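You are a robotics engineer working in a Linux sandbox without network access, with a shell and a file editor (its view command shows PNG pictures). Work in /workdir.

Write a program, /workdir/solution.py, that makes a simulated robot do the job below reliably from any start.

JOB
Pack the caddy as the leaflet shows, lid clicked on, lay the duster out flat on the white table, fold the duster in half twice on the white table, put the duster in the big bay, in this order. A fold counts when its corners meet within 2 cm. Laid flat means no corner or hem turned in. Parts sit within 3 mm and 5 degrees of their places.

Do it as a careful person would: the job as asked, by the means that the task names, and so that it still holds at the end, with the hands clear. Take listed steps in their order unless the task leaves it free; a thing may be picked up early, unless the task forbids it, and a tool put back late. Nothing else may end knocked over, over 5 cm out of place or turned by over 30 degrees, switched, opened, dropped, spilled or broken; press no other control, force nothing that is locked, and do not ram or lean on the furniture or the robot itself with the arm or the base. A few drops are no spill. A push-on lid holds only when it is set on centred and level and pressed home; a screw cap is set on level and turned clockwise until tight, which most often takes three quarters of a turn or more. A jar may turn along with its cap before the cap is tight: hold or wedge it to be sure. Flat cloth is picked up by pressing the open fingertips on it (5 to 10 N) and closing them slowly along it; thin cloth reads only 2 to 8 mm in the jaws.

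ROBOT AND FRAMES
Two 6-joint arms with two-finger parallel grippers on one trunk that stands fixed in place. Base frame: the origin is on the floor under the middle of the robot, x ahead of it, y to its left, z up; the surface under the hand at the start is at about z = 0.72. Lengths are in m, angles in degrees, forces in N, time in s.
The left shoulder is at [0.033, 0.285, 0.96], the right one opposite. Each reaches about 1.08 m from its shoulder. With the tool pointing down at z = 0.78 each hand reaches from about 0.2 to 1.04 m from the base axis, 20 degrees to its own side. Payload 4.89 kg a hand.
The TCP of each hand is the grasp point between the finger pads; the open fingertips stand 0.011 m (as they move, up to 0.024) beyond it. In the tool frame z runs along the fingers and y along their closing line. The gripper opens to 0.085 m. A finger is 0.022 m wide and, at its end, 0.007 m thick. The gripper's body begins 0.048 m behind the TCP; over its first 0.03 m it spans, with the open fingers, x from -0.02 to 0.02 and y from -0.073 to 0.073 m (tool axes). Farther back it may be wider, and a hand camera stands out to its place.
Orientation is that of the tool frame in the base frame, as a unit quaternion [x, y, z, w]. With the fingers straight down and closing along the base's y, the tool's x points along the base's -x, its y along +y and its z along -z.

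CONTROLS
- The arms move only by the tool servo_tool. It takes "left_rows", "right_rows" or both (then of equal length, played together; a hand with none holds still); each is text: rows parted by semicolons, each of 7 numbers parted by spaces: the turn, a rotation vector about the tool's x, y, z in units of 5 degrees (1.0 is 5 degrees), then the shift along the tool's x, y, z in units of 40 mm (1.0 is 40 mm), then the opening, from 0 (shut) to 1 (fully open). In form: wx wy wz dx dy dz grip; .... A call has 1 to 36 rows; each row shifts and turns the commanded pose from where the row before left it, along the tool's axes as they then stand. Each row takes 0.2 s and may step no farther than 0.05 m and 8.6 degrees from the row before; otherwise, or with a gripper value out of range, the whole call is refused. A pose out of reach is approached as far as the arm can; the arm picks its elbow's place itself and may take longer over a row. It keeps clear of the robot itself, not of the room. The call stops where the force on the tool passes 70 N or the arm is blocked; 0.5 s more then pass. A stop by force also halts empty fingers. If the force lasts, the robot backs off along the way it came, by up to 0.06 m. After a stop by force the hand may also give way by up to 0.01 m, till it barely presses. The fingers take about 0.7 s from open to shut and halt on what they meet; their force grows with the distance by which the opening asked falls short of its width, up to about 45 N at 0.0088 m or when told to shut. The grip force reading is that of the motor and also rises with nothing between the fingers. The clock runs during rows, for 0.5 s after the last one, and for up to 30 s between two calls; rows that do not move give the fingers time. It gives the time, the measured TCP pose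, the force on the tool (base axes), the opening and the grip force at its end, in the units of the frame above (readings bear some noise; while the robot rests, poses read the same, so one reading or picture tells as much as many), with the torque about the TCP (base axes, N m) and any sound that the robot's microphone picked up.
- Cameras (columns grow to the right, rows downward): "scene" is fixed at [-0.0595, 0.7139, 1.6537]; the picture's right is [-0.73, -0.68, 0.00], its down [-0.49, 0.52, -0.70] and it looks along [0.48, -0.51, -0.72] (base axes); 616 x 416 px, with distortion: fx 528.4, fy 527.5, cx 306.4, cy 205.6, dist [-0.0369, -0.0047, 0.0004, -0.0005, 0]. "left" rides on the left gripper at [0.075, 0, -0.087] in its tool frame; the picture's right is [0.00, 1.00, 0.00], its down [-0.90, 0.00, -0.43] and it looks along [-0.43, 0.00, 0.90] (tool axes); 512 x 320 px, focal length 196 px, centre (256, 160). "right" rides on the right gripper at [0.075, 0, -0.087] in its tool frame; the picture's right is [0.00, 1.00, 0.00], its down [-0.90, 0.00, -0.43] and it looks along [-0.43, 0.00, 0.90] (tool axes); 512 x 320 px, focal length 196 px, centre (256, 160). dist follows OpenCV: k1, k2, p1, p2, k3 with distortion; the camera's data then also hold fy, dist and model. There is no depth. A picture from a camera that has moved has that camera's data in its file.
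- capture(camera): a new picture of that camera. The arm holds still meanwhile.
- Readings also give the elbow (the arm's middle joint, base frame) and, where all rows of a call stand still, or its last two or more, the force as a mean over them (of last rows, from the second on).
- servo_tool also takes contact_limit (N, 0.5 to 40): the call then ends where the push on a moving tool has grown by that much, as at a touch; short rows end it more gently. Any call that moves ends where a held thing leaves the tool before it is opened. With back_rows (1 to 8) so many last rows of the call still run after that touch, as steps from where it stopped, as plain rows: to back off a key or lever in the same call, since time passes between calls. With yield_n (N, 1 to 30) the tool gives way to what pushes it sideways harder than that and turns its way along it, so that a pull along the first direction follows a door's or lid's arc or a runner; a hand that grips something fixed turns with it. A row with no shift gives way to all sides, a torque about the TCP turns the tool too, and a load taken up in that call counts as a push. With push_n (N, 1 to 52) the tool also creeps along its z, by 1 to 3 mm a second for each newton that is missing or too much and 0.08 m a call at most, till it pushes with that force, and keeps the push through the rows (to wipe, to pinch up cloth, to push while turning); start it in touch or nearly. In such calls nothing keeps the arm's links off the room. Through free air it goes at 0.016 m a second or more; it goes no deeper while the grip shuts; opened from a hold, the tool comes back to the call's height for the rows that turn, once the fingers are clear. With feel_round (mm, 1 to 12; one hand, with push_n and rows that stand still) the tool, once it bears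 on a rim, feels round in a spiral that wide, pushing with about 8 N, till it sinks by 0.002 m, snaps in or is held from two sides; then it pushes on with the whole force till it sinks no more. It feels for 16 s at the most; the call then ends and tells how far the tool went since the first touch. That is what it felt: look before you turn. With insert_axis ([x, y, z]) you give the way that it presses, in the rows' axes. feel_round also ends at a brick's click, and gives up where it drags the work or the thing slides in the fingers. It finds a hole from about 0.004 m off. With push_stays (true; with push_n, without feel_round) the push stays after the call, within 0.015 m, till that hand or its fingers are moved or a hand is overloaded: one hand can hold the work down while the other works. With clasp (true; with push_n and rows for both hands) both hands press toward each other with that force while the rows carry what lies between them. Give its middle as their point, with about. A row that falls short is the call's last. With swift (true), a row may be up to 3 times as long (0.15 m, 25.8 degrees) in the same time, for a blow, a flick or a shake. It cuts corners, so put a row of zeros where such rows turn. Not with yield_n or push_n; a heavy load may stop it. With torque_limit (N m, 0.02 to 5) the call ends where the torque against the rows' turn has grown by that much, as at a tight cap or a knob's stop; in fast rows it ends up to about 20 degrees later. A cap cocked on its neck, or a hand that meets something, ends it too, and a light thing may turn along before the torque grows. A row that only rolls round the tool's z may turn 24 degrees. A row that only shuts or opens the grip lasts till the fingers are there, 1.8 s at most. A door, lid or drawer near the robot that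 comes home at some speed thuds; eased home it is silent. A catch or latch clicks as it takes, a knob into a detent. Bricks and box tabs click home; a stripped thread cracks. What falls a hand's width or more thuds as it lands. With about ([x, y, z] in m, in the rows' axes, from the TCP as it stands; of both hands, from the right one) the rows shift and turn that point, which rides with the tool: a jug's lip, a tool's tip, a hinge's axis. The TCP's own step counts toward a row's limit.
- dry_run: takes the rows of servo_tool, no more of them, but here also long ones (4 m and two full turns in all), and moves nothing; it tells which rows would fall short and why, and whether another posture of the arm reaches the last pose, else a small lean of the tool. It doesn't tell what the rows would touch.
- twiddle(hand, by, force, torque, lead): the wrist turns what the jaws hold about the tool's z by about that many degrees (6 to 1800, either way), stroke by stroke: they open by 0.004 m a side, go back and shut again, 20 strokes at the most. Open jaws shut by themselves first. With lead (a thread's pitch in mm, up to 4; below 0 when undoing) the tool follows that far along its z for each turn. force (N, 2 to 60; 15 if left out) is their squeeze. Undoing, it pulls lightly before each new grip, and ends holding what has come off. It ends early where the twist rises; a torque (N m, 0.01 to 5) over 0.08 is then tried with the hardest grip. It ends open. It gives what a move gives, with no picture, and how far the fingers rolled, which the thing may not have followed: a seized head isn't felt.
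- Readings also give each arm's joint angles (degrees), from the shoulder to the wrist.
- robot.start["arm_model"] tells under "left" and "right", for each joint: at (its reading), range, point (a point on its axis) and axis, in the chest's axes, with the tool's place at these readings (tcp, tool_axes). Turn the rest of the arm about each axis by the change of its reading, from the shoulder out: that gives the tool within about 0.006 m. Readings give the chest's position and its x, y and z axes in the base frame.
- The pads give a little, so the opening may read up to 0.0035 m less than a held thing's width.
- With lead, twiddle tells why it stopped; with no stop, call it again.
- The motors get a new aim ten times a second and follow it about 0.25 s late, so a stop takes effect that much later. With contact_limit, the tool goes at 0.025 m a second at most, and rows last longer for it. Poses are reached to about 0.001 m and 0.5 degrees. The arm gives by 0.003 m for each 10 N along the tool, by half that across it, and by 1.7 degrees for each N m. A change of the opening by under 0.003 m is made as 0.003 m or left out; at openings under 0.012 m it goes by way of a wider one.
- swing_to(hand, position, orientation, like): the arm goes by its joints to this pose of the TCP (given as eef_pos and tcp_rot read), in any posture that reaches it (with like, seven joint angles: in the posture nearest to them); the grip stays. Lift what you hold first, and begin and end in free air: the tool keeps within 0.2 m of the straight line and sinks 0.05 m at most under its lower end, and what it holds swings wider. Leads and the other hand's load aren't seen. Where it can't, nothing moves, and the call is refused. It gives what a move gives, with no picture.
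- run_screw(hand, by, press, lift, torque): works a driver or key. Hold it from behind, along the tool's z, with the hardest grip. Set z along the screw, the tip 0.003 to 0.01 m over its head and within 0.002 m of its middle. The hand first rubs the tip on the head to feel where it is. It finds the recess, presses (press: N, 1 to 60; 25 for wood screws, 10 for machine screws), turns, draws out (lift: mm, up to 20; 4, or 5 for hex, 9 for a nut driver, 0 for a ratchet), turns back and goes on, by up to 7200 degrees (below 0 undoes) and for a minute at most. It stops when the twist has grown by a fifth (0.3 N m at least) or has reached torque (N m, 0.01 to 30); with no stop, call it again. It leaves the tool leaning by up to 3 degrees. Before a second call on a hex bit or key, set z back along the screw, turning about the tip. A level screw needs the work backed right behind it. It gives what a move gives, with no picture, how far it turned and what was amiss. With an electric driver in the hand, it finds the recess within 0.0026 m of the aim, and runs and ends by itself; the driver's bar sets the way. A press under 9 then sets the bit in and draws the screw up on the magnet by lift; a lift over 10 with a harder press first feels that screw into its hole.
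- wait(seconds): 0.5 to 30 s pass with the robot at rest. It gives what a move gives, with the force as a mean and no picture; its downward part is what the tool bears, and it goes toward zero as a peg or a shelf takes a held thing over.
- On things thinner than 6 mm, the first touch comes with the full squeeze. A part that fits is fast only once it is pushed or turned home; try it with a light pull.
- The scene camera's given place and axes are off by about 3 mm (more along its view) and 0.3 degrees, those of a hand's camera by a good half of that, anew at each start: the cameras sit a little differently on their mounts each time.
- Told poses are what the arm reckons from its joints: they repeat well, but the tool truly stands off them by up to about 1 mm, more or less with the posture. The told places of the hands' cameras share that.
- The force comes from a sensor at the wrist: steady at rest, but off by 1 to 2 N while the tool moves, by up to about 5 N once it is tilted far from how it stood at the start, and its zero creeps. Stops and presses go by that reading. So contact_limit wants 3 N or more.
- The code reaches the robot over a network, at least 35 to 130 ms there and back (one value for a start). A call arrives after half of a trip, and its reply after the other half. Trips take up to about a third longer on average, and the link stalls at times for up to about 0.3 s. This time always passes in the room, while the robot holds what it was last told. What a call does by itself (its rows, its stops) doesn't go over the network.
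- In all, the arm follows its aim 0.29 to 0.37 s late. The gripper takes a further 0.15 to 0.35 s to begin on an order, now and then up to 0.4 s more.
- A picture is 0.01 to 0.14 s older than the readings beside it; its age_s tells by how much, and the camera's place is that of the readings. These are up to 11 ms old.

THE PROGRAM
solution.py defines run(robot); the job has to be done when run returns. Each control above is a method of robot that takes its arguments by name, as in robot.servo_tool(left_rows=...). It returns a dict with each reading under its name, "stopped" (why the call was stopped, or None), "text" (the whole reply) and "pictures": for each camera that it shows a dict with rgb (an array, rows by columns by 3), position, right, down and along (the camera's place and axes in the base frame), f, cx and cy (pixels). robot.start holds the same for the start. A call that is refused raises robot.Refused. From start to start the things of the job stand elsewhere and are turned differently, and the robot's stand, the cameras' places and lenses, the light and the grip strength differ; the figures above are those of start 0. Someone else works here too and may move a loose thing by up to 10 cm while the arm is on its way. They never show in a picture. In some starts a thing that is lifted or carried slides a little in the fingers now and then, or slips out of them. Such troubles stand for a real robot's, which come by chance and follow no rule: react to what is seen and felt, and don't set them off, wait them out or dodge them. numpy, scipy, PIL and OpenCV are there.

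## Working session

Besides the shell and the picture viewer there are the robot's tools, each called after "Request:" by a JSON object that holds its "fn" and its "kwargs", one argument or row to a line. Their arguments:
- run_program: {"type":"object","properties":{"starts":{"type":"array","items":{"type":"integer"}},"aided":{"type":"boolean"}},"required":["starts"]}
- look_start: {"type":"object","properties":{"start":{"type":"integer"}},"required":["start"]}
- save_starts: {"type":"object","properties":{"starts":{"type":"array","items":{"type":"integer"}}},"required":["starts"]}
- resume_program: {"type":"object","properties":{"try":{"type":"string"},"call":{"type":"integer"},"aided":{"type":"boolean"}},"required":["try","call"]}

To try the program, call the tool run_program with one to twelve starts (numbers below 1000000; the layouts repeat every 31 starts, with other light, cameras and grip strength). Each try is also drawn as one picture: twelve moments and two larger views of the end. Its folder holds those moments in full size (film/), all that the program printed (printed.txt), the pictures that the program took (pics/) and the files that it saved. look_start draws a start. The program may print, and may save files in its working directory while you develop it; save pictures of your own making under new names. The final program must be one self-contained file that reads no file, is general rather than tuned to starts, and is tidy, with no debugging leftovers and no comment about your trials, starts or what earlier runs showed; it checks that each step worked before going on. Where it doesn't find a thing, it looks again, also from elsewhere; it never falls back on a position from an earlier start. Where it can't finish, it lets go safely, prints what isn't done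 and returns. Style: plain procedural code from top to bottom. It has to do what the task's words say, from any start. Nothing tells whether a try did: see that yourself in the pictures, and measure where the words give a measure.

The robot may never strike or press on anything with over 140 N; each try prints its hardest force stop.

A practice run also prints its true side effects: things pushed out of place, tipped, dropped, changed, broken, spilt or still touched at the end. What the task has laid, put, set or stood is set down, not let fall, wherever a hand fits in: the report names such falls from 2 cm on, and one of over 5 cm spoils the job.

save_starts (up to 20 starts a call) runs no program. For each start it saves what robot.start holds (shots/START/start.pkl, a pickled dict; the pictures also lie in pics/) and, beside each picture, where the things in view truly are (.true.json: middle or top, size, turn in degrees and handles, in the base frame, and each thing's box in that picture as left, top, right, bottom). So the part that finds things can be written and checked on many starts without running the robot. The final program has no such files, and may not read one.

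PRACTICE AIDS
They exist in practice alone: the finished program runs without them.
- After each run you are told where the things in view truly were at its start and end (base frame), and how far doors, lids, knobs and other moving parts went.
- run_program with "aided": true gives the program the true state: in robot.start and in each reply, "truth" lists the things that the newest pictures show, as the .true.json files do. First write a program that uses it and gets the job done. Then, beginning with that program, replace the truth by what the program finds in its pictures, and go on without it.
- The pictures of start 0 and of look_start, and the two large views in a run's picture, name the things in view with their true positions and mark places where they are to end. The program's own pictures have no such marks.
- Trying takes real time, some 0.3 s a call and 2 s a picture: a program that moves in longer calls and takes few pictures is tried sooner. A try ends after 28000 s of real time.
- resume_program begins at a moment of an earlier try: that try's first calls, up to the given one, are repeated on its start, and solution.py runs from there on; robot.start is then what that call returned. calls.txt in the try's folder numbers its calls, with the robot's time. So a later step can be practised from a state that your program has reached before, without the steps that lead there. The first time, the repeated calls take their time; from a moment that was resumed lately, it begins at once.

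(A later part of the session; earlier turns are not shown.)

```bash
cd /workdir; cat src/e_duster_look.py; sed -n 1,330p src/f_duster.py
```

```text
# ---------------------------------------------------------------- seeing the duster

DUSTER_SIDE = 0.33
CLOTH_Z = TABLE_Z + 0.002


def yellowness(colour):
    """About 0 on the table and 1 on the duster."""
    red, green, blue = np.moveaxis(colour, -1, 0)
    depth = (green - blue) / (green + blue + 0.05)
    hue = (red - green) / np.maximum(red - blue, 0.02)
    return np.clip(depth / 0.6, 0, 1) * np.clip((0.5 - hue) / 0.1, 0, 1)


def duster_outline(views, middle, half=0.36, z=CLOTH_Z, enough=0.4):
    """The duster's outline on the table as points 1 mm apart, anticlockwise; None if it does not show."""
    grid = make_grid(middle - half, middle + half, 0.001)
    least, seen = np.ones(grid["shape"], np.float32), np.zeros(grid["shape"], bool)
    for view in views:
        colour, shown = from_above(view, grid, z)
        least = np.where(shown, np.minimum(least, yellowness(colour)), least)
        seen |= shown
    mask = (cv2.GaussianBlur(least * seen, (0, 0), 1.0) > enough).astype(np.uint8)
    contours = cv2.findContours(mask, cv2.RETR_EXTERNAL, cv2.CHAIN_APPROX_NONE)[0]
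    if not contours or max(map(cv2.contourArea, contours)) < 14000 * half:
        return None
    contour = max(contours, key=cv2.contourArea)
    points = ndimage.gaussian_filter1d(grid_places(grid, contour[:, 0, ::-1]), 1.5, axis=0, mode="wrap")
    points = points if signed_area(points) > 0 else points[::-1]
    closed = np.vstack([points, points[:1]])
    run = np.concatenate([[0], np.cumsum(np.linalg.norm(np.diff(closed, axis=0), axis=1))])
    return np.stack([np.interp(np.arange(0, run[-1], 0.001), run, c) for c in closed.T], 1)


def rumpled(view, outline, z=CLOTH_Z):
    """Whether thin shadows well inside the outline tell of a corner that is turned under the top layer or over it."""
    grid = make_grid(outline.min(0) - 0.005, outline.max(0) + 0.005, 0.001)
    inside = cv2.fillPoly(np.zeros(grid["shape"], np.uint8), [np.round((outline - grid["low"]) / 0.001).astype(np.int32)[:, ::-1]], 1)
    light = np.log(from_above(view, grid, z)[0][..., :2].mean(-1) + 0.02)
    shadows = cv2.GaussianBlur(light, (0, 0), 5) - cv2.GaussianBlur(light, (0, 0), 1.3) > 0.06
    now["rough"] = int(shadows[ndimage.distance_transform_edt(inside) > 16].sum()); log("ROUGH", now["rough"])  # dev
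    return shadows[ndimage.distance_transform_edt(inside) > 16].sum() > 250


def signed_area(points):
    following = np.roll(points, -1, axis=0)
    return 0.5 * float(np.sum(points[:, 0] * following[:, 1] - points[:, 1] * following[:, 0]))


def fit_line(points):
    """A line's middle, its direction from the first point to the last, and the worst misfit."""
    middle = points.mean(0)
    direction = np.linalg.svd(points - middle, full_matrices=False)[2][0]
    direction = direction * np.sign(direction @ (points[-1] - points[0]))
    return middle, direction, float(np.abs((points - middle) @ leftward(direction)).max())


def crossing(a, along_a, b, along_b):
    return a + along_a * ((b - a) @ leftward(along_b)) / (along_a @ leftward(along_b))


def outline_corners(outline):
    """The outline's points that jut out, each with its angle, its bluntness and its two hems."""
    count = len(outline)
    before, after = np.roll(outline, 16, axis=0) - outline, np.roll(outline, -16, axis=0) - outline
    angles = np.degrees(np.arctan2(after[:, 0] * before[:, 1] - after[:, 1] * before[:, 0], (after * before).sum(1))) % 360
    corners = []
    for i in np.flatnonzero((angles == ndimage.minimum_filter1d(angles, 25, mode="wrap")) & (angles < 150)):
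        sides = [outline[(i + way * np.arange(min(320, count // 2))) % count] for way in (1, -1)]
        lines = [fit_line(side[4:28]) for side in sides]
        angle = (heading(lines[1][1]) - heading(lines[0][1])) % 360
        if not 15 < angle < 160:
            continue
        tip = crossing(*lines[0][:2], *lines[1][:2])
        hems = [next((n for n in range(20, len(side), 5) if fit_line(side[4:n])[2] > 0.0025), len(side)) / 1000 for side in sides]
        corners.append({"index": i, "point": outline[i], "tip": tip, "angle": angle, "out": -unit(lines[0][1] + lines[1][1]),
                        "blunt": float(np.linalg.norm(outline - tip, axis=1).min()), "crooked": max(lines[0][2], lines[1][2]),
                        "hems": hems, "ways": [lines[0][1], lines[1][1]]})
    return corners


def fit_sheet(outline):
    """The four-sided figure that the outline follows, and how far the cloth falls short of it."""
    box = cv2.boxPoints(cv2.minAreaRect(outline.astype(np.float32))).astype(float)
    corners = box if signed_area(box) > 0 else box[::-1]
    for band in (0.03, 0.012, 0.006):
        lines = []
        for a, b in zip(corners, np.roll(corners, -1, axis=0)):
            along, across = (outline - a) @ unit(b - a) / length(b - a), (outline - a) @ leftward(unit(b - a))
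            near = (along > 0.1) & (along < 0.9) & (np.abs(across) < band)
            lines.append(fit_line(outline[near][np.argsort(along[near])])[:2] if near.sum() > 30 else (a, unit(b - a)))
        fitted = np.array([crossing(*lines[i - 1], *lines[i]) for i in range(4)])
        if np.abs(fitted - corners).max() < 0.04:
            corners = fitted
    following = np.roll(corners, -1, axis=0)
    hems = [a + np.linspace(0.15, 0.85, 30)[:, None] * (b - a) for a, b in zip(corners, following)]
    return {"corners": corners, "middle": corners.mean(0), "sides": np.linalg.norm(following - corners, axis=1),
            "area": signed_area(outline), "outline": outline,
            "tips": np.array([outline[np.argmax(outline @ out)] + 0.003 * out for out in map(unit, corners - corners.mean(0))]),
            "corner gaps": np.array([np.linalg.norm(outline - c, axis=1).min() for c in corners]),
            "hem gaps": np.array([np.linalg.norm(outline[:, None] - hem, axis=2).min(0).max() for hem in hems])}


# ---------------------------------------------------------------- pinching cloth
# A grip tells where the inner finger pins the cloth ("at"), which way the outer one stands ("out"), how far
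# from it ("gap") and how much lower ("step"). The outer finger then ploughs the edge up against the inner one.

BITE, TOP_BITE = 0.045, 0.028
INSET = 0.022
CORNER_INSET = 0.012
LAYER, PLEAT_STEP = 0.0009, 0.00015
PINCH_PUSH, STROKE_PUSH = 12, 8
SHARE, PLEAT_SHARE, PLEAT_LATER = 0.35, 0.55, 0.7
PLEAT_TURNS = [(1.0, 0.8, 0.55, 0.32, 0.2), (1.0, 0.68, 0.43, 0.2)]


def edge_grip(edge, out, layers, overhang=0.012, bite=BITE):
    """A grip on an edge. With an overhang below zero both fingers stand on the cloth and take its top layer only."""
    gap = min(0.08, bite + max(overhang, 0.006))
    return {"at": edge + out * (overhang - gap), "out": out, "gap": gap, "step": LAYER * layers * (overhang > 0)}


def pleat_grip(middle, out, gap):
    """A grip with both fingers on the cloth, wide enough to raise a pleat of all its layers with the ridge at a place."""
    return {"at": middle - out * gap / 2, "out": out, "gap": gap, "step": PLEAT_STEP, "pleat": True}


def jaws_over(p, grip, gap):
    """A hand turned as at p and open by gap over a grip."""
    tilt = np.clip(math.degrees(grip["step"] / (gap + 0.007)), -6, 8)
    return tips_pose(grip["at"] + grip["out"] * gap / 2, grip.get("floor", TABLE_Z) + 0.008, p[3], p[4:] - grip["out"] * tilt, gap)


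def sweep(hand, p, grip, first, last, stride, tilt=0.0):
    """The rows that change the opening while the inner finger stands still. The jaws lag the arm by a row."""
    gaps = np.linspace(first, last, round(abs(last - first) / stride) + 1)
    off = where(hand) - jaws_over(p, grip, first) - np.append(np.zeros(4), grip["out"] * tilt)
    return [(jaws_over(p, grip, lagging) + off, gap) for lagging, gap in zip(gaps, [*gaps[1:], last])]


def outer_share(hand, grip):
    """How much of a hand's push on the cloth its outer finger bears."""
    push, torque = np.array([force(hand), now[hand + "_torque"]]) - now["unloaded", hand]
    torque -= np.cross(tips(hand) - where(hand)[:3], push)
    share = 0.5 - torque[:2] @ leftward(grip["out"]) / max(push[2], 4.0) / (width(hand) + 0.007)
    log("SHARE", hand, width(hand), grip["step"], share, push)  # dev
    return share


def press_evenly(robot, hand, p, grip):
    """Set the open fingertips down and tilt the hand till both bear. Gives the grip with the step that was felt."""
    gap, start = grip["gap"], jaws_over(p, grip, grip["gap"])
    go(robot, {hand: [raised(start, 0.03), start]}, opening=gap, speed=0.15, rest=1)
    now["unloaded", hand] = np.array([force(hand), now[hand + "_torque"]])
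    path = [(start, gap)] * 6
    for _ in range(7):
        play(robot, {hand: path}, push_n=grip.get("push", PINCH_PUSH), push_stays=True)
        lacking = (PLEAT_SHARE if "pleat" in grip else SHARE) - outer_share(hand, grip)
        if abs(lacking) < 0.13:
            break
        tilted = dict(grip, step=grip["step"] + float(np.clip(lacking * 0.0016, -0.001, 0.001)))
        path = [(where(hand) + jaws_over(p, tilted, gap) - jaws_over(p, grip, gap), gap)] * 3
        grip = grip if "pleat" in grip else tilted
    return grip


def in_turns(robot, poses, grips, marks):
    """Take the jaws of the hands that press on the cloth through these shares of their gaps, by turns, so that it is not skewed.

    In a pleat the moving finger must bear the more, or it slides over the cloth and the ridge comes to lie off its place."""
    for turn_ in range(max(map(len, marks)) - 1):
        for (hand, grip), shares in zip(grips.items(), marks):
            if turn_ + 1 < len(shares):
                first, last = np.minimum(FULL_OPEN, grip["gap"] * np.array(shares[turn_:turn_ + 2]))
                tilt = np.clip((PLEAT_LATER - outer_share(hand, grip)) * first * 20, -0.3, 0.5) if turn_ else 0.0
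                play(robot, {hand: sweep(hand, poses[hand], grip, first, last, 0.004, tilt)}, push_n=grip.get("push", PINCH_PUSH), push_stays=True)


def pinch(robot, poses, grips):
    """Shut the jaws of the hands that press on the cloth; on a pleat the last of the way with the push taken off."""
    in_turns(robot, poses, grips, PLEAT_TURNS if len(grips) == 2 else [(1.0, 0.0)])
    move(robot, {hand: tips_pose(tips(hand), max(TABLE_Z + 0.008, tips(hand)[2] + 0.003), p[3], p[4:], 0.0)
                 for hand, p in poses.items() if hand in grips}, rest=1)
    set_jaws(robot, grips, 0.0)
    for hand, grip in grips.items(): log("PINCH", hand, grip["gap"], grip["step"], poses[hand][4:], width(hand)); snap(robot, hand)  # dev
    if min(width(hand) for hand in grips) < 0.0008:
        set_jaws(robot, HANDS, 0.06, 2)
        raise Trouble("the pinch did not take")


def undo_pleat(robot, lay):
    """Press a pleat that both hands have just raised on the table again, and open the jaws along the cloth."""
    for hand in lay["grips"]:
        play(robot, {hand: [(where(hand), 0.0)] * 6}, push_n=PINCH_PUSH, push_stays=True)
    in_turns(robot, lay["poses"], lay["grips"], [(0.0, 0.25, 0.6, 0.85, 1.04), (0.0, 0.42, 0.75, 1.04)])
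    go(robot, {hand: leaned_to_reach(hand, raised(where(hand), 0.06)) for hand in HANDS}, 0.03)


def stroke_flat(robot, hand, p, stroke):
    """Set one fingertip down to pin the cloth, and open the jaws so that the other strokes it outward."""
    start = raised(jaws_over(p, stroke, 0.013), 0.001)
    go(robot, {hand: [leaned_to_reach(hand, at_height(start, where(hand)[2])), raised(start, 0.025), start]}, opening=0.013, speed=0.15, rest=1)
    play(robot, {hand: [(start, 0.013)] * 5}, push_n=STROKE_PUSH, push_stays=True)
    play(robot, {hand: sweep(hand, p, stroke, 0.013, stroke["gap"], 0.005)}, push_n=STROKE_PUSH)
    go(robot, {hand: leaned_to_reach(hand, raised(where(hand), 0.05))}, 0.03)
    snap(robot, hand)  # dev


def stroke_over(place, out, gap=0.084):
    """A stroke whose moving finger sets out just behind a place."""
    return {"at": place - out * 0.034, "out": out, "gap": gap, "step": -0.002}


def uncurl(robot, hand, p, grip):
    """Raise a low pleat behind a tip that curls up, and draw it out again: that bends the crease back."""
    grip = press_evenly(robot, hand, p, grip)
    in_turns(robot, {hand: p}, {hand: grip}, [(1.0, 0.5, 1.15)])
    go(robot, {hand: leaned_to_reach(hand, raised(where(hand), 0.05))}, 0.03)
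    snap(robot, hand)  # dev


def with_either_hand(robot, work, grip):
    """Do work at a grip with the hand that can best do it, the other out of its way. Tells whether one could."""
    options = []
    for hand in HANDS:
        for yaw in wrap(heading(grip["out"]) - 90, 180) + np.array([-180, 0, 180]):
            p = level_pose(hand, grip["at"], TABLE_Z + 0.008, yaw, 0.0, (0.0, 0.0), grip["out"] * 0.05)
            if p is not None and hands_clear({hand: jaws_over(p, grip, grip["gap"])}, grip["gap"]):
                options.append((abs(yaw) / 180 + length(p[4:]) / 20 + length(p[:3] - where(hand)[:3]), hand, p))
    for _, hand, p in sorted(options, key=lambda option: option[0]):
        stations = approach({hand: p})
        if arms_can(robot, stations + [{hand: p}]):
            go(robot, routes_of(stations), 0.02)
            work(robot, hand, p, grip)
            return True
    return False


# ---------------------------------------------------------------- laying cloth
# A lay takes one grip a hand and carries the cloth along a route till the grips' middle is at a goal.
# Each station of the route gives the share of the way and of the spin, a distance back from there and a height.
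# The cloth trails under the outer fingers, so that the pinched edge falls forward when it is let go.

def hanging_route(hang, run):
    top = hang + 0.025
    return [(0.0, 0.0, 0.8 * top), (0.34, 0.34 * run, top), (0.67, 0.67 * run, top), (1.0, run, top), (1.0, 0.65 * run, 0.75 * top)]


def combing_route(hang, goal, low):
    """Down beside the table's near edge and up over it, which combs out whatever is turned under."""
    run = goal[0] - now["edge"] + 0.045
    return hanging_route(hang, run)[:4] + [(1.0, run, low), (1.0, run - 0.09, low), (1.0, 0.05, min(low, 0.035))]


def stroke_way(lay, hand):
    out = spun(lay["grips"][hand]["out"], lay["spin"])
    return out * math.copysign(1.0, out @ lay["way"])


def lay_poses(lay, share=1.0, back=0.0, height=0.008):
    """The hands' poses at a station; near the floor their fingertips are level, and a pose out of reach is None."""
    middle, poses = lay["middle"] + (lay["goal"] - lay["middle"]) * share - lay["way"] * back, {}
    for hand, offset in lay["offsets"].items():
        offset = spun(offset, lay["spin"] * share)
        spot, lean = (middle + offset, lay["floor"] + height, lay["poses"][hand][3] + lay["spin"] * share), -unit(offset) * lay["apart"]
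        if height < 0.02:
            poses[hand] = level_pose(hand, *spot, 0.0, lean, stroke_way(lay, hand) * 0.025)
        else:
            p = tips_pose(*spot, leaned_to_reach(hand, tips_pose(*spot, lean, 0.0))[4:], 0.0)
            poses[hand] = p if reachable(hand, p) else None
    return poses


def stations_of(lay):
    """The poses at all the stations of a lay, or None if any is out of reach."""
    stations = [lay_poses(lay, *station) for station in lay["route"] + [(1.0, 0.014, 0.016), (1.0, 0.0, 0.008)]]
    return stations if all(p is not None for station in stations for p in station.values()) else None


def span_of(lay):
    return 2 * max(map(length, lay["offsets"].values()))


def with_span(lay, span):
    return dict(lay, offsets={hand: unit(offset) * span / 2 for hand, offset in lay["offsets"].items()})


def slackened(lay, by):
    """The lay with the hands a little nearer to each other, if they can reach that."""
    slack = with_span(lay, max(0.0, span_of(lay) - by))
    return slack if stations_of(slack) else lay


def on_clear_table(places):
    return grid_sample(*now["clear"], places).min() > 0.5


def hands_clear(poses, gap, beside=()):
    """Whether hands at these poses are clear of the things on the table and of each other."""
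    balls = [gripper_balls(p, gap) for p in poses.values()]
    if len(balls) == 2:
        (left, left_radii), (right, right_radii) = balls
        if (np.linalg.norm(left[:, None] - right, axis=2) - left_radii[:, None] - right_radii).min() < 0.012:
            return False
    return all(clearance(*hand, beside) > 0.006 for hand in balls)


def plan_lay(grips, spin, way, goal, route, **details):
    """Plan a lay that turns the cloth by spin and ends going along way. Gives None where the arms cannot do it."""
    middle = np.mean([grip["at"] for grip in grips.values()], axis=0)
    offsets = {hand: grip["at"] - middle for hand, grip in grips.items()}
    lay = {"grips": grips, "middle": middle, "offsets": offsets, "spin": wrap(spin), "way": way, "goal": goal, "route": route,
           "floor": TABLE_Z, "into": (), "apart": 0.0, "stroke": 0.084, "poses": {}, "cost": 0.0, **details}
    if len(grips) == 2:
        line = wrap(heading(offsets["left"]) - 90)
        if abs(line) > 110 or abs(line + lay["spin"]) > 110:
            return None
        lay["apart"], lay["cost"] = float(np.interp(span_of(lay), [0.07, 0.14, 0.22], [17, 8, 0])), abs(line) / 90
    for hand, grip in grips.items():
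        options = []
        for yaw in wrap(heading(grip["out"]) - 90, 180) + np.array([-180, 0, 180]):
            start = level_pose(hand, grip["at"], TABLE_Z + 0.008, yaw, 0.0, -unit(offsets[hand]) * lay["apart"], grip["out"] * grip["gap"] * 0.6)
            end = None if start is None else lay_poses(dict(lay, poses={hand: start}, offsets={hand: offsets[hand]}))[hand]
            if end is not None and toward(yaw) @ offsets[hand] <= max(0.0, span_of(lay) - 0.1):
                options.append((max(abs(yaw), abs(end[3])) / 180 + (length(start[4:]) + length(end[4:])) / 25, start))
        if not options or not ("floor" in grip or on_clear_table([grip["at"], grip["at"] + grip["out"] * (grip["gap"] + 0.006)])):
            return None
        cost, lay["poses"][hand] = min(options, key=lambda option: option[0])
        lay["cost"] += cost
    stations = stations_of(lay)
    opened = {hand: jaws_over(p, grips[hand], grips[hand]["gap"]) for hand, p in lay["poses"].items()}
    if stations and hands_clear(opened, BITE + 0.02, lay["into"]) and all(hands_clear(station, 0.03, lay["into"]) for station in stations):
        return lay
    return None


def routes_of(stations):
    return {hand: [station[hand] for station in stations] for hand in stations[0]}


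def approach(poses):
    """The stations that bring the hands over these poses; an idle hand goes to rest."""
    return [{hand: leaned_to_reach(hand, at_height(where(hand), max(0.92, where(hand)[2]))) for hand in HANDS},
            {hand: leaned_to_reach(hand, at_height(poses[hand], 0.92)) if hand in poses else rest_pose(hand) for hand in HANDS},
            {hand: raised(poses[hand], 0.05) if hand in poses else rest_pose(hand) for hand in HANDS}]


def arms_can(robot, stations):
    """Ask the robot whether its arms get through these stations."""
    rows = {}
    for hand in HANDS:
        route = [station.get(hand, rest_pose(hand)) for station in stations]
        route = [where(hand)] + [p for a, b in zip(route, route[1:]) for p in (a, (a + b) / 2)] + route[-1:]
        rows[hand + "_rows"] = ";".join(row_text(a, b, 0.04) for a, b in zip(route, route[1:]))
    try:
        return "fall short" not in robot.dry_run(**rows)["text"]
    except robot.Refused:
        return False


def take_hold(robot, lays):
    """Pinch the cloth for the cheapest of these lays that the arms can do, and give that lay."""
    lays = sorted((lay for lay in lays if lay), key=lambda lay: lay["cost"])
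    lay = next((lay for lay in lays[:14] if arms_can(robot, approach(lay["poses"]) + [lay["poses"]] + stations_of(lay))), None)
    if lay is None:
        raise Trouble("the duster is out of reach")
    log_lay(lay)  # dev
    now["opening"].update({hand: grip["gap"] for hand, grip in lay["grips"].items()})
    go(robot, routes_of(approach(lay["poses"])), 0.02)
    together = all("pleat" in grip for grip in lay["grips"].values())
    for hands in [list(lay["grips"])] if together else [[hand] for hand in lay["grips"]]:
        pinch(robot, lay["poses"], {hand: press_evenly(robot, hand, lay["poses"][hand], lay["grips"][hand]) for hand in hands})
    return lay


def carry_through(robot, stations, speed=0.15, within=0.04):
    go(robot, routes_of(stations), within, speed=speed, rest=2)
    if min(width(hand) for hand in stations[0]) < 0.0005:
        raise Trouble("the duster slipped")


def let_go(robot, lay):
    """Open the jaws forward, lift them off, and stroke each pinched edge flat."""
    ends = {hand: where(hand) for hand in lay["grips"]}
    places = {hand: {"at": tips(hand)[:2], "out": stroke_way(lay, hand), "step": 0.0} for hand in ends}
    for hand in ends: snap(robot, hand)  # dev
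    play(robot, {hand: sweep(hand, p, places[hand], 0.0, 0.04, 0.008) for hand, p in ends.items()})
    go(robot, {hand: leaned_to_reach(hand, raised(where(hand), 0.05)) for hand in ends}, 0.03)
    for hand in ends: snap(robot, hand)  # dev
    for hand, place in places.items():
        if 0 < span_of(lay) < 0.25:
            go(robot, {other: leaned_to_reach(other, shifted(raised(p, 0.06), unit((p - ends[hand])[:2]) * 0.1)) for other, p in ends.items()}, 0.03)
        stroke_flat(robot, hand, ends[hand], dict(stroke_over(place["at"] - place["out"] * LET_GO_BACK, place["out"], lay["stroke"]), floor=lay["floor"], step=LET_GO_STEP))


def tip_over(robot, lay):
    """Open the jaws forward and lay the pleat that stands in them down with the rear fingers."""
    ends = {hand: where(hand) for hand in lay["grips"]}
    places = {hand: {"at": tips(hand)[:2], "out": stroke_way(lay, hand), "step": 0.0} for hand in ends}
    for hand in ends: snap(robot, hand)  # dev
    play(robot, {hand: sweep(hand, p, places[hand], 0.0, 0.04, 0.008) for hand, p in ends.items()})
    arc = [(0.0, 0.014), (0.011, 0.013), (0.02, 0.006), (0.024, -0.003)]
    go(robot, {hand: [raised(shifted(where(hand), places[hand]["out"] * ahead), up) for ahead, up in arc] for hand in ends}, 0.02, speed=0.04, rest=1)
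    go(robot, {hand: leaned_to_reach(hand, raised(where(hand), 0.06)) for hand in ends}, 0.03)
    for hand in ends: snap(robot, hand)  # dev


def drop_everything(robot):
    """Lift whatever cloth is held, lay it down on the work spot, and raise the open hands."""
    holding = [hand for hand in HANDS if 0.0005 < width(hand) and now["opening"][hand] < 0.001]
    if holding:
        lifted = {hand: leaned_to_reach(hand, at_height(where(hand), max(TABLE_Z + 0.38, where(hand)[2]))) for hand in HANDS}
        way = now["spot"] + [0.12, 0.0] - np.mean([lifted[hand][:2] for hand in holding], axis=0)
        move(robot, lifted, speed=0.15)
        move(robot, {hand: leaned_to_reach(hand, shifted(where(hand), way)) if hand in holding else rest_pose(hand) for hand in HANDS}, speed=0.15)
        move(robot, {hand: leaned_to_reach(hand, at_height(shifted(where(hand), [-0.22, 0.0]), TABLE_Z + 0.04)) for hand in holding}, speed=0.15)
        now["duster"], now["open"] = now["spot"], np.zeros(2)
    set_jaws(robot, HANDS, 0.06, 2)
    move(robot, {hand: leaned_to_reach(hand, at_height(where(hand), max(0.86, where(hand)[2]))) for hand in HANDS})


# ---------------------------------------------------------------- laying the duster out

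def overhead(robot, spot, height=0.5, yaw=0.0, slant=0.0, hand="right"):
    routes = {other: viewpoint(hand, spot, height, yaw, slant) if other == hand else rest_pose(other) for other in HANDS}
    go(robot, {other: [leaned_to_reach(other, at_height(where(other), max(where(other)[2], min(p[2], 0.92)))), p] for other, p in routes.items()},
       0.03, opening=FULL_OPEN, rest=2)
    return snap(robot, hand)


def find_work_spot(robot):
```

```bash
cd /workdir; sed -n 330,660p src/f_duster.py; cat src/b_pictures.py
```

```text
def find_work_spot(robot):
    """Note where the white table is clear, and the middle of a clear stretch that is as near to both arms as can be."""
    caddy = now["places"]["caddy"][:2]
    grid = make_grid(caddy + [-0.45, -1.0], caddy + [0.55, -0.13], 0.005)
    clear = np.zeros(grid["shape"], bool)
    for ahead in (-0.08, 0.16):
        colour, seen = from_above(overhead(robot, caddy + [ahead, -0.46]), grid, TABLE_Z)
        white = (np.abs(depth_and_hue(colour)[0]) < 0.13) & (colour.mean(-1) > 0.45)
        clear |= seen & (white | ndimage.binary_dilation(yellowness(colour) > 0.5, iterations=3))
    clear = ndimage.binary_fill_holes(clear) & ~ndimage.binary_opening(~clear, iterations=2)
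    now["heap"], now["clear"] = None, (grid, clear)
    for room in ((84, 88), (80, 80), (72, 72)):
        spots = grid_places(grid)[ndimage.minimum_filter(clear, room, mode="constant")]
        if len(spots):
            now["spot"] = now["duster"] = spots[np.argmin(np.linalg.norm(spots - [0.47, 0.1], axis=1))]
            line = now["spot"] - np.outer(np.arange(0.0, 0.5, 0.002), [1.0, 0.0])
            now["edge"] = np.median([line[np.argmax(grid_sample(grid, clear, line + [0.0, aside]) < 0.5), 0] for aside in (-0.15, 0.0, 0.15)])
            log("SPOT", now["edge"] - TRUTH.get("white table", {"top": [0, 0]})["top"][0] + 0.304, now["spot"], now["spot"] - TRUTH.get("white table", {"top": [0, 0]})["top"][:2], room)  # dev
            return
    raise Trouble("there is no room on the table for the duster")


def shows_whole(view, outline):
    rim = with_height(outline + 0.008 * np.array([unit(point) for point in outline - outline.mean(0)]), CLOTH_Z)
    return sample(view["free"], project(view, rim)).min() > 0.99


def look_at_duster(robot, yaw=0.0, slant=0.0, nearest=0.49):
    """The duster's outline, seen whole from above if that can be had."""
    outline = None
    for height in (nearest, nearest + 0.03, 0.6):
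        view = now["view"] = overhead(robot, now["duster"], height, yaw, slant)
        outline = duster_outline([view], now["duster"], 0.45)
        if outline is not None:
            now["duster"] = (outline.min(0) + outline.max(0)) / 2
            if shows_whole(view, outline):
                break
    if outline is None:
        raise Trouble("the duster is not to be seen")
    return outline


def corner_doubt(corner):
    """Near 0 for a clean corner of the duster; larger where it looks more like the end of a fold."""
    return abs(corner["angle"] - 90) / 20 + corner["blunt"] / 0.004 + corner["crooked"] / 0.002


def outline_grip(outline, near, out, top_only, bite=BITE):
    """A grip where a line through `near` along `out` leaves the outline."""
    aside, ahead = np.abs((outline - near) @ leftward(out)), (outline - near) @ out
    edge, farthest = [ahead[(aside < half) & (np.abs(ahead) < 0.07)].max(initial=-0.02) for half in (0.0015, 0.012)]
    return edge_grip(near + out * edge, out, 1, *((-0.01, TOP_BITE) if top_only else (farthest - edge + 0.01, bite)))


def hem_ends(outline, corner, way):
    """From a corner, the point of the outline that is farthest along one of its hems, and how good a line the two make."""
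    walk = outline[(corner["index"] + way * np.arange(min(480, len(outline) * 2 // 3))) % len(outline)]
    along = fit_line(walk[4:max(60, int(1000 * corner["hems"][way < 0]))])[1]
    forward, inward = (walk - corner["point"]) @ along, (walk - corner["point"]) @ leftward(along) * way
    worth = np.where(np.hypot(forward, inward) < DUSTER_SIDE + 0.012, forward - np.abs(inward), -1.0)
    worth += 0.5 * np.minimum.accumulate(np.minimum(0.0, inward + 0.01 + 0.08 * forward))
    best = int(np.argmax(worth))
    return walk[best], float(worth[best])


def opening_lays(outline, top_only):
    """Two-handed lays by a corner and a point as far as can be along one of its hems."""
    lays, corners = [], outline_corners(outline)
    for corner in corners:
        for side in (1, -1):
            end, worth = hem_ends(outline, corner, side)
            along, whole = unit(end - corner["point"]), worth > 0.28
            out = -side * leftward(along)
            if not whole and any(other["angle"] < 110 and length(other["point"] - end) < 0.03 for other in corners):
                end = end - along * 0.03
            again = sum(any(length(point - held) < 0.085 for held in now["held"]) for point in (end, corner["point"]))
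            cost = corner_doubt(corner) + (DUSTER_SIDE - worth) / 0.05 + (0.0, 0.5, 2.5)[again] - 4 * out @ now["open"]
            if length(end - corner["point"]) < 0.17 or cost > 11:
                continue
            inset = CORNER_INSET if whole else INSET
            grips = [outline_grip(outline, point, out, top_only, WHOLE_BITE if whole else BITE) for point in (corner["point"] + along * inset, end - along * inset)]
            for left, right in (grips, grips[::-1]):
                ahead = -leftward(unit(left["at"] - right["at"]))
                way = np.array([-math.copysign(1.0, ahead @ out), 0.0])
                goal = now["spot"] + way * (DUSTER_SIDE / 2 - BITE)
                routes = [(combing_route(0.3, goal, 0.11), -3 * (signed_area(outline) / DUSTER_SIDE ** 2))] if way[0] > 0 else []
                for route, dearer in routes + [(hanging_route(0.3, 0.44 - shorter), shorter / 0.1) for shorter in (0.0, 0.04, 0.08, 0.12, 0.16)]:
                    lay = plan_lay({"left": left, "right": right}, -heading(ahead), way, goal, route, whole=whole)
                    if lay:
                        lays.append(dict(lay, cost=lay["cost"] / 3 + cost + dearer))
                        lays[-1]["note"] = (corner_doubt(corner), worth, top_only, dearer)  # dev
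                        if dearer >= 0:
                            break
    return lays


def dragging_lays(outline, top_only):
    """One-handed lays that draw the duster out by a corner, so that the corner opposite trails free."""
    lays, way = [], np.array([0.0, -1.0])
    for corner in outline_corners(outline):
        grip = outline_grip(outline, corner["point"], corner["out"], top_only)
        for twist in (0, 45, -45, 135, -135, 180):
            lay = plan_lay({"right": grip}, heading(way) - heading(-corner["out"]) + twist, way, now["spot"] + way * 0.22, hanging_route(0.42, 0.44))
            if lay:
                jutting = length(corner["point"] - outline.mean(0))
                lays.append(dict(lay, cost=lay["cost"] / 2 + corner_doubt(corner) - jutting / 0.05 + abs(twist) / 90 - 8 * corner["out"] @ now["open"]))
                lays[-1]["note"] = (corner_doubt(corner), twist, top_only)  # dev
    return lays


def drawn_taut(robot, lay):
    """Part the hands till the hem between them is straight. Gives the lay with the span that leaves it just slack."""
    widest = DUSTER_SIDE - 2 * CORNER_INSET - 0.002 if lay["whole"] else 0.36
    apart = lay_poses(with_span(lay, widest), *lay["route"][3])
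    if widest - span_of(lay) < 0.004 or any(p is None for p in apart.values()):
        return lay
    taut = move(robot, apart, speed=0.014, contact_limit=3)
    span = length((tips("left") - tips("right"))[:2]) - 0.008 * bool(taut)
    log("SPAN", span_of(lay), span, taut)  # dev
    wider = dict(with_span(lay, span), goal=lay["goal"] - [0.0, max(0.0, span - 0.3) / 2])
    return wider if stations_of(wider) else lay


def hang_and_lay(robot, lay):
    lay = slackened(lay, 0.003)
    carry_through(robot, stations_of(lay)[:4], 0.18)
    now["duster"] = now["spot"]
    if len(lay["grips"]) == 2:
        lay = drawn_taut(robot, lay)
    carry_through(robot, stations_of(lay)[3:4])
    carry_through(robot, stations_of(lay)[4:], 0.13, 0.008)
    now["held"], now["last way"] = [tips(hand)[:2] for hand in lay["grips"]], lay["way"]
    let_go(robot, lay)


def is_flat(sheet, leeway=1.0):
    return (np.abs(sheet["sides"] - DUSTER_SIDE).max() < 0.012 * leeway and sheet["corner gaps"].max() < 0.01 * leeway
            and sheet["hem gaps"].max() < 0.007 * leeway and 1 - sheet["area"] / DUSTER_SIDE ** 2 < 0.05 * leeway)


def turned_in(sheet):
    """The places where the outline falls short of the whole square: each with the way out and by how much."""
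    corners, outline, places = sheet["corners"], sheet["outline"], []
    for i, (a, b) in enumerate(zip(corners, np.roll(corners, -1, axis=0))):
        out, short = -leftward(unit(b - a)), DUSTER_SIDE - sheet["sides"][[i - 1, i - 3]]
        for share in (0.08, 0.28, 0.5, 0.72, 0.92):
            point = a + share * (b - a)
            near = outline[np.abs((outline - point) @ leftward(out)) < 0.01]
            gap = -((near - point) @ out).max(initial=-0.1)
            places.append((point - out * gap, out, gap + short @ [1 - share, share]))
        if sheet["corner gaps"][i] > 0.009:
            places.append((a - unit(a - sheet["middle"]) * sheet["corner gaps"][i], unit(a - sheet["middle"]), sheet["corner gaps"][i]))
    return [place for place in places if 0.008 < place[2] < 0.07]


def smooth_out(robot, sheet):
    """Stroke outward where a hem or corner seems turned in, till the sheet is flat or that helps no more. Gives the sheet."""
    tried, idle = [], 0
    while not is_flat(sheet, 1.6) and idle < 1 + (sheet["area"] > 0.93 * DUSTER_SIDE ** 2) and len(tried) < 6:
        options = []
        for edge, out, depth in turned_in(sheet):
            if all(length(edge - other) > 0.06 or out @ way < 0.9 for other, way in tried):
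                held = any((edge - place) @ out < 0.08 and out @ now["last way"] > 0.5 for place in now["held"])
                options.append((depth * (1 + held), edge, out, depth))
        if not options:
            break
        _, edge, out, depth = max(options, key=lambda option: option[0])
        tried.append((edge, out))
        log("IRON", edge, out, depth)  # dev
        before = sheet["area"]
        if with_either_hand(robot, stroke_flat, stroke_over(edge - out * (min(depth, 0.05) - 0.004), out)):
            sheet = fit_sheet(look_at_duster(robot))
            log_sheet(sheet)  # dev
        idle = 0 if sheet["area"] > before + 0.0004 else idle + 1
    return sheet


def lay_out_flat(robot):
    """Lay the duster again and again till it is flat; the longer it gets no better, the more freely the grips are chosen."""
    best, stalled, dragged, nearly, mishaps, now["held"] = 0.0, 0, False, 0, 0, []
    while now["clock"] < PATIENCE and mishaps < 6:
        try:
            sheet = fit_sheet(look_at_duster(robot))
            log_sheet(sheet); lay_variant(sheet)  # dev
            if sheet["area"] > 0.84 * DUSTER_SIDE ** 2:
                sheet = smooth_out(robot, sheet)
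            if is_flat(sheet, 1.9):
                sheet, nearly = settle_tips(robot), nearly + 1
                if is_flat(sheet, max(1.0, nearly / 3)):
                    return square_up(robot, sheet)
            stalled = 0 if sheet["area"] > best + 0.004 else stalled + 1
            best = max(best - 0.002, sheet["area"])
            heaped = sheet["area"] < 0.075
            top_only = heaped and (stalled % 2 == 1 or now["open"].any())
            dearer = 20 if not heaped else -8 if stalled % 5 in (2, 3) else 20 if dragged else 8 - min(stalled, 2)
            lays = opening_lays(sheet["outline"], top_only)
            lays += [dict(lay, cost=lay["cost"] + dearer) for lay in dragging_lays(sheet["outline"], top_only)]
            lay = take_hold(robot, [dict(lay, cost=lay["cost"] + now["chance"].uniform(0, min(stalled, 4 if heaped else 1.5))) for lay in lays])
            dragged, now["open"] = len(lay["grips"]) == 1, np.zeros(2)
            hang_and_lay(robot, lay)
            mishaps = 0
        except Trouble as trouble:
            log("TROUBLE", trouble)  # dev
            mishaps += 1
            drop_everything(robot)
    raise Trouble("the duster would not lie flat")


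# ---------------------------------------------------------------- folding

FOLD_GAPS = [(0.049, 0.05), (0.07, 0.066)]


def measure_sheet(robot, folds=0):
    """The sheet as seen from two opposite sides. That cancels the error in how the camera sits, and tells how high its tips stand."""
    (first, first_eye), (second, second_eye) = [(fit_sheet(look_at_duster(robot, yaw, 17.0, (0.49, 0.39, 0.27)[folds])), now["view"]["position"])
                                                for yaw in (-90.0, 90.0)]
    order = min((np.roll(np.arange(4), k) for k in range(4)), key=lambda order: length(first["corners"][order] - second["corners"]))
    base = (second_eye - first_eye)[:2] / (first_eye[2] - TABLE_Z)
    heights = (first["tips"][order] - second["tips"]) @ base / (base @ base)
    sheet = dict(second, heights=heights - heights.min(), middle=(first["middle"] + second["middle"]) / 2)
    sheet.update({key: (first[key][order] + second[key]) / 2 for key in ("corners", "sides", "tips", "corner gaps", "hem gaps")})
    log_measure(sheet, heights)  # dev
    return sheet


def settle_tips(robot):
    """Stroke out the tips that fall short, and uncurl those that stand up. Gives the sheet."""
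    sheet = measure_sheet(robot)
    for stroking in (True, False, False):
        curled = np.flatnonzero(sheet["corner gaps"] > 0.0105 if stroking else sheet["heights"] > 0.009)
        for i in curled:
            out = unit(sheet["corners"][i] - sheet["middle"])
            tip = sheet["tips"][i] + out * 0.25 * sheet["heights"][i]
            now['uncurl'] = (int(stroking), K(), sheet['middle'])  # dev
            if stroking:
                with_either_hand(robot, stroke_flat, stroke_over(sheet["corners"][i] - out * 2 * sheet["corner gaps"][i], out))
            else:
                with_either_hand(robot, uncurl, pleat_grip(tip - out * 0.046, out, 0.05))
            log_uncurl(tip)  # dev
        if len(curled):
            sheet = measure_sheet(robot)
    return sheet


def square_up(robot, sheet):
    """Draw a skewed sheet out along its shorter diagonal, with a fingertip on either end. Gives the sheet."""
    for _ in range(2):
        diagonals = sheet["corners"][:2] - sheet["corners"][2:]
        shorter = int(np.argmin(np.linalg.norm(diagonals, axis=1)))
        lacking, way = (length(diagonals[1 - shorter]) - length(diagonals[shorter])) / 2, unit(diagonals[shorter])
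        if lacking < 0.0045:
            break
        ends, way = sheet["corners"][[shorter, shorter + 2]] + np.outer([-0.04, 0.04], way), way * (lacking * 1.2 + 0.002)
        if way[1] < 0:
            ends, way = ends[::-1], -way
        poses = {hand: level_pose(hand, end, TABLE_Z + 0.008, heading(end - now["shoulder"][hand][:2]), 0.0, (0.0, 0.0), -way) for hand, end in zip(HANDS, ends)}
        if any(p is None for p in poses.values()) or not arms_can(robot, approach(poses) + [poses]):
            break
        log("SQUARE", lacking * 2)  # dev
        go(robot, routes_of(approach(poses)), 0.02, opening=0.0)
        go(robot, poses, speed=0.1, rest=1)
        play(robot, {"left": [(poses["left"], 0.0)] * 5}, push_n=8, push_stays=True)
        play(robot, {"right": [(poses["right"], 0.0)] * 5}, push_n=8, push_stays=True)
        play(robot, {"right": [(shifted(where("right"), -way * share), 0.0) for share in np.linspace(0.15, 1.0, 6)]}, push_n=8)
        go(robot, {hand: leaned_to_reach(hand, raised(where(hand), 0.05)) for hand in HANDS}, 0.03)
        sheet = measure_sheet(robot)
    return sheet


def folding_lays(sheet, layers, gap):
    """Lays that lift the sheet by both ends of its middle line, so that the halves hang together, and draw them down on the table."""
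    corners, lays, hang = sheet["corners"], [], (DUSTER_SIDE - gap) / 2 + 0.008
    middles = (corners + np.roll(corners, -1, axis=0)) / 2
    for i in np.flatnonzero(sheet["sides"] > sheet["sides"].max() - 0.05):
        line, hem = unit(middles[i] - middles[i - 2]), unit(corners[i - 3] - corners[i] + corners[i - 2] - corners[i - 1])
        places = {"left": middles[i] - line * INSET, "right": middles[i - 2] + line * INSET}
        ahead = hem * math.copysign(1.0, -leftward(line) @ hem)
        grips = {hand: pleat_grip(places[hand], ahead, gap) for hand in sorted(HANDS, key=lambda hand: -places[hand] @ now["spine"])}
        curled = sheet["heights"][(corners - sheet["middle"]) @ ahead < 0].max() * (layers == 1)
        for shift in (0.08, 0.04, 0.0):
            for way, dearer in ((toward(0), 0.0), (toward(180), 5.0)):
                centre = now["spot"] - [shift, 0.0]
                if layers == 2:
                    line_of_bay = in_base(now["places"]["caddy"], BAY_MIDDLE)[0] - way[0] * (shift + 0.02)
                    centre = now["spot"] + [np.clip(line_of_bay - now["spot"][0], -0.11, 0.11), 0.06]
                goal = centre + way * (DUSTER_SIDE / 4 - gap / 2)
                route = combing_route(hang, goal, 0.016) if way[0] > 0 else hanging_route(hang, 0.24)
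                lay = plan_lay(grips, -heading(ahead), way, goal, route, centre=centre)
                if lay:
                    lays.append(dict(lay, cost=lay["cost"] + curled / 0.01 - shift / 0.08 + dearer))
                    lays[-1]["note"] = (shift, dearer, curled)  # dev
    return lays


def fold_in_half(robot, sheet, layers):
    """Fold the sheet and give it as it then lies. The jaws tell whether the pleat holds every layer, and none of them crumpled."""
    for gap in FOLD_GAPS[layers - 1]:
        lay = take_hold(robot, folding_lays(sheet, layers, gap))
        log_halves("pinch", lay, layers)  # dev
        by_spine, by_hems = (width(hand) for hand in lay["grips"])
        if (by_hems > 0.0035 * (layers - 1) and max(by_spine, by_hems) < 0.0033 * layers) or gap == FOLD_GAPS[layers - 1][-1]:
            break
        undo_pleat(robot, lay)
        log_halves("undone", lay, layers)  # dev
        sheet = measure_sheet(robot, layers - 1)
    lay = slackened(lay, 0.002)
    carry_through(robot, stations_of(lay)[:4])
    log_halves("hang", lay, layers)  # dev
    carry_through(robot, stations_of(lay)[4:], 0.1, 0.008)
    log_halves("land", lay, layers)  # dev
    tip_over(robot, lay)
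    log_halves("end", lay, layers)  # dev
    now["spine"], now["open"], now["duster"] = lay["way"], -lay["way"] * (layers == 1), lay["centre"]
    return measure_sheet(robot, layers)


# ---------------------------------------------------------------- pictures

def snap(robot, hand):
    """A picture from a hand's camera, with the hand's pose and a mask of what its gripper leaves free."""
    view = dict(robot.capture(camera=hand)["pictures"][hand])
    view["hand"], view["pose"], view["width"] = hand, where(hand), width(hand)
    view = remounted(view, now["mount"][hand])
    view["free"] = gripper_free(view)
    view["colour"] = balanced(view)
    return view


def remounted(view, error):
    """The view from a camera that sits off by this shift (m) and turn (degrees) in its own axes."""
    frame = np.stack([view["right"], view["down"], view["along"]], 1).astype(float)
    right, down, along = (frame @ turn(error[3:])).T
    return dict(view, position=view["position"] + frame @ error[:3], right=right, down=down, along=along)


def gripper_free(view):
    """Where in a hand's picture the gripper itself is not."""
    rows, columns = view["rgb"].shape[:2]
    half = view["width"] / 2
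    reach = tip_length(view["width"])
    hidden = np.zeros((rows, columns), np.uint8)
    frame, tcp = axes(view["pose"]), view["pose"][:3]
    pad = [(x, y, z) for x in (-0.014, 0.014) for y in (half - 0.002, half + 0.011) for z in (reach + 0.003, -0.02)]
    link = [(x, y, z) for x in (-0.016, 0.018) for y, z in ((half - 0.003, reach - 0.03), (half + 0.022, reach - 0.026),
                                                           (0.075, -0.06), (0.012, -0.055))]
    body = [(x, y, z) for x in (-0.03, 0.022) for y in (0.0, 0.045) for z in (-0.046, -0.06)]
    for part in (pad, link, body):
        for side in (-1, 1):
            points = project(view, tcp + (np.array(part) * [1, side, 1]) @ frame.T)
            cv2.fillConvexPoly(hidden, cv2.convexHull(np.round(points).astype(np.int32)), 1)
    return hidden == 0


def tint(pixels):
    """How warm and how green these colours are."""
    red, green, blue = np.moveaxis(pixels, -1, 0)
    total = red + green + blue + 1
    return (red - blue) / total, (2 * green - red - blue) / total


def learn_tint(hand, rgb):
    """Guess how the white table looks to a hand's camera: like the palest fifth of a picture from high above."""
    pixels = rgb.reshape(-1, 3).astype(np.float32)
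    palest = np.median(pixels[pixels.min(1) >= np.quantile(pixels.min(1), 0.8)], axis=0)
    now["cast", hand], now["white", hand] = max(0.0, tint(palest)[0] - 0.065), 0.85 * palest


def balanced(view):
    """The picture's colours, scaled so that the white table reads about (1, 1, 1)."""
    rgb, hand = view["rgb"].astype(np.float32), view["hand"]
    pixels = rgb[view["free"]][::7]
    warmth, green = tint(pixels)
    for _ in range(3):
        cast = now["cast", hand]
        pale = (np.abs(warmth - cast - 0.04) < 0.085) & (np.abs(green + 0.4 * cast) < 0.05) & (pixels[:, 2] > 70)
        if pale.mean() > 0.1:
            now["white", hand] = np.median(pixels[pale], axis=0)
            if view["position"][2] > TABLE_Z + 0.38:
                now["cast", hand] = max(0.0, tint(now["white", hand])[0] - 0.095)
    return rgb / now["white", hand]


def project(view, points):
    """The pixels (column, row) at which points of the base frame show."""
    d = np.asarray(points, float) - view["position"]
    depth = np.maximum(d @ view["along"], 1e-3)
    return np.stack([view["f"] * (d @ view["right"]) / depth + view["cx"] - 0.5,
                     view["f"] * (d @ view["down"]) / depth + view["cy"] - 0.5], -1)


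def make_grid(low, high, cell):
    """A map of the table: rows run along x and columns along y."""
    shape = np.ceil((np.array(high[:2]) - low[:2]) / cell).astype(int)
    return {"low": np.array(low[:2], float), "cell": cell, "shape": tuple(shape)}


def grid_places(grid, cells=None):
    cells = np.moveaxis(np.indices(grid["shape"]), 0, -1) if cells is None else np.asarray(cells, float)
    return grid["low"] + cells * grid["cell"]


def grid_sample(grid, values, places, outside=0.0):
    cells = (np.asarray(places, float)[..., :2] - grid["low"]) / grid["cell"]
    return ndimage.map_coordinates(values.astype(np.float32), np.moveaxis(np.atleast_2d(cells), -1, 0),
                                   order=1, cval=outside)


def with_height(places, z):
    places = np.asarray(places, float)[..., :2]
    return np.concatenate([places, np.full(places.shape[:-1] + (1,), z)], -1)


def from_above(view, grid, z):
    """A picture redrawn on a map at height z, and the cells that it really shows."""
    pixels = project(view, with_height(grid_places(grid), z)).astype(np.float32)
    colour = cv2.remap(view["colour"], pixels[..., 0], pixels[..., 1], cv2.INTER_LINEAR)
    seen = cv2.remap(view["free"].astype(np.float32), pixels[..., 0], pixels[..., 1], cv2.INTER_LINEAR) > 0.999
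    return colour, seen


def viewpoint(hand, target, height, yaw=0.0, slant=0.0):
    """A pose from which the camera, this high over the target, has it in the picture's clear upper part."""
    ahead = toward(yaw)
    for back in np.arange(0.0, 0.5, 0.03):
        away = unit(np.array(target[:2]) - now["shoulder"][hand][:2])
        camera = np.append(target[:2] - ahead * height * math.tan(math.radians(slant)) - away * back, TABLE_Z + height)
        sight = np.array(target[:2]) - camera[:2]
        p = pose(camera, 0.0, yaw, unit(sight) * math.degrees(math.atan2(length(sight), height)) - 10 * ahead)
        p[:3] = camera - axes(p) @ CAMERA_ON_TOOL
        if arm_stretch(hand, p)[0] < 0.8:
            break
    return p
```

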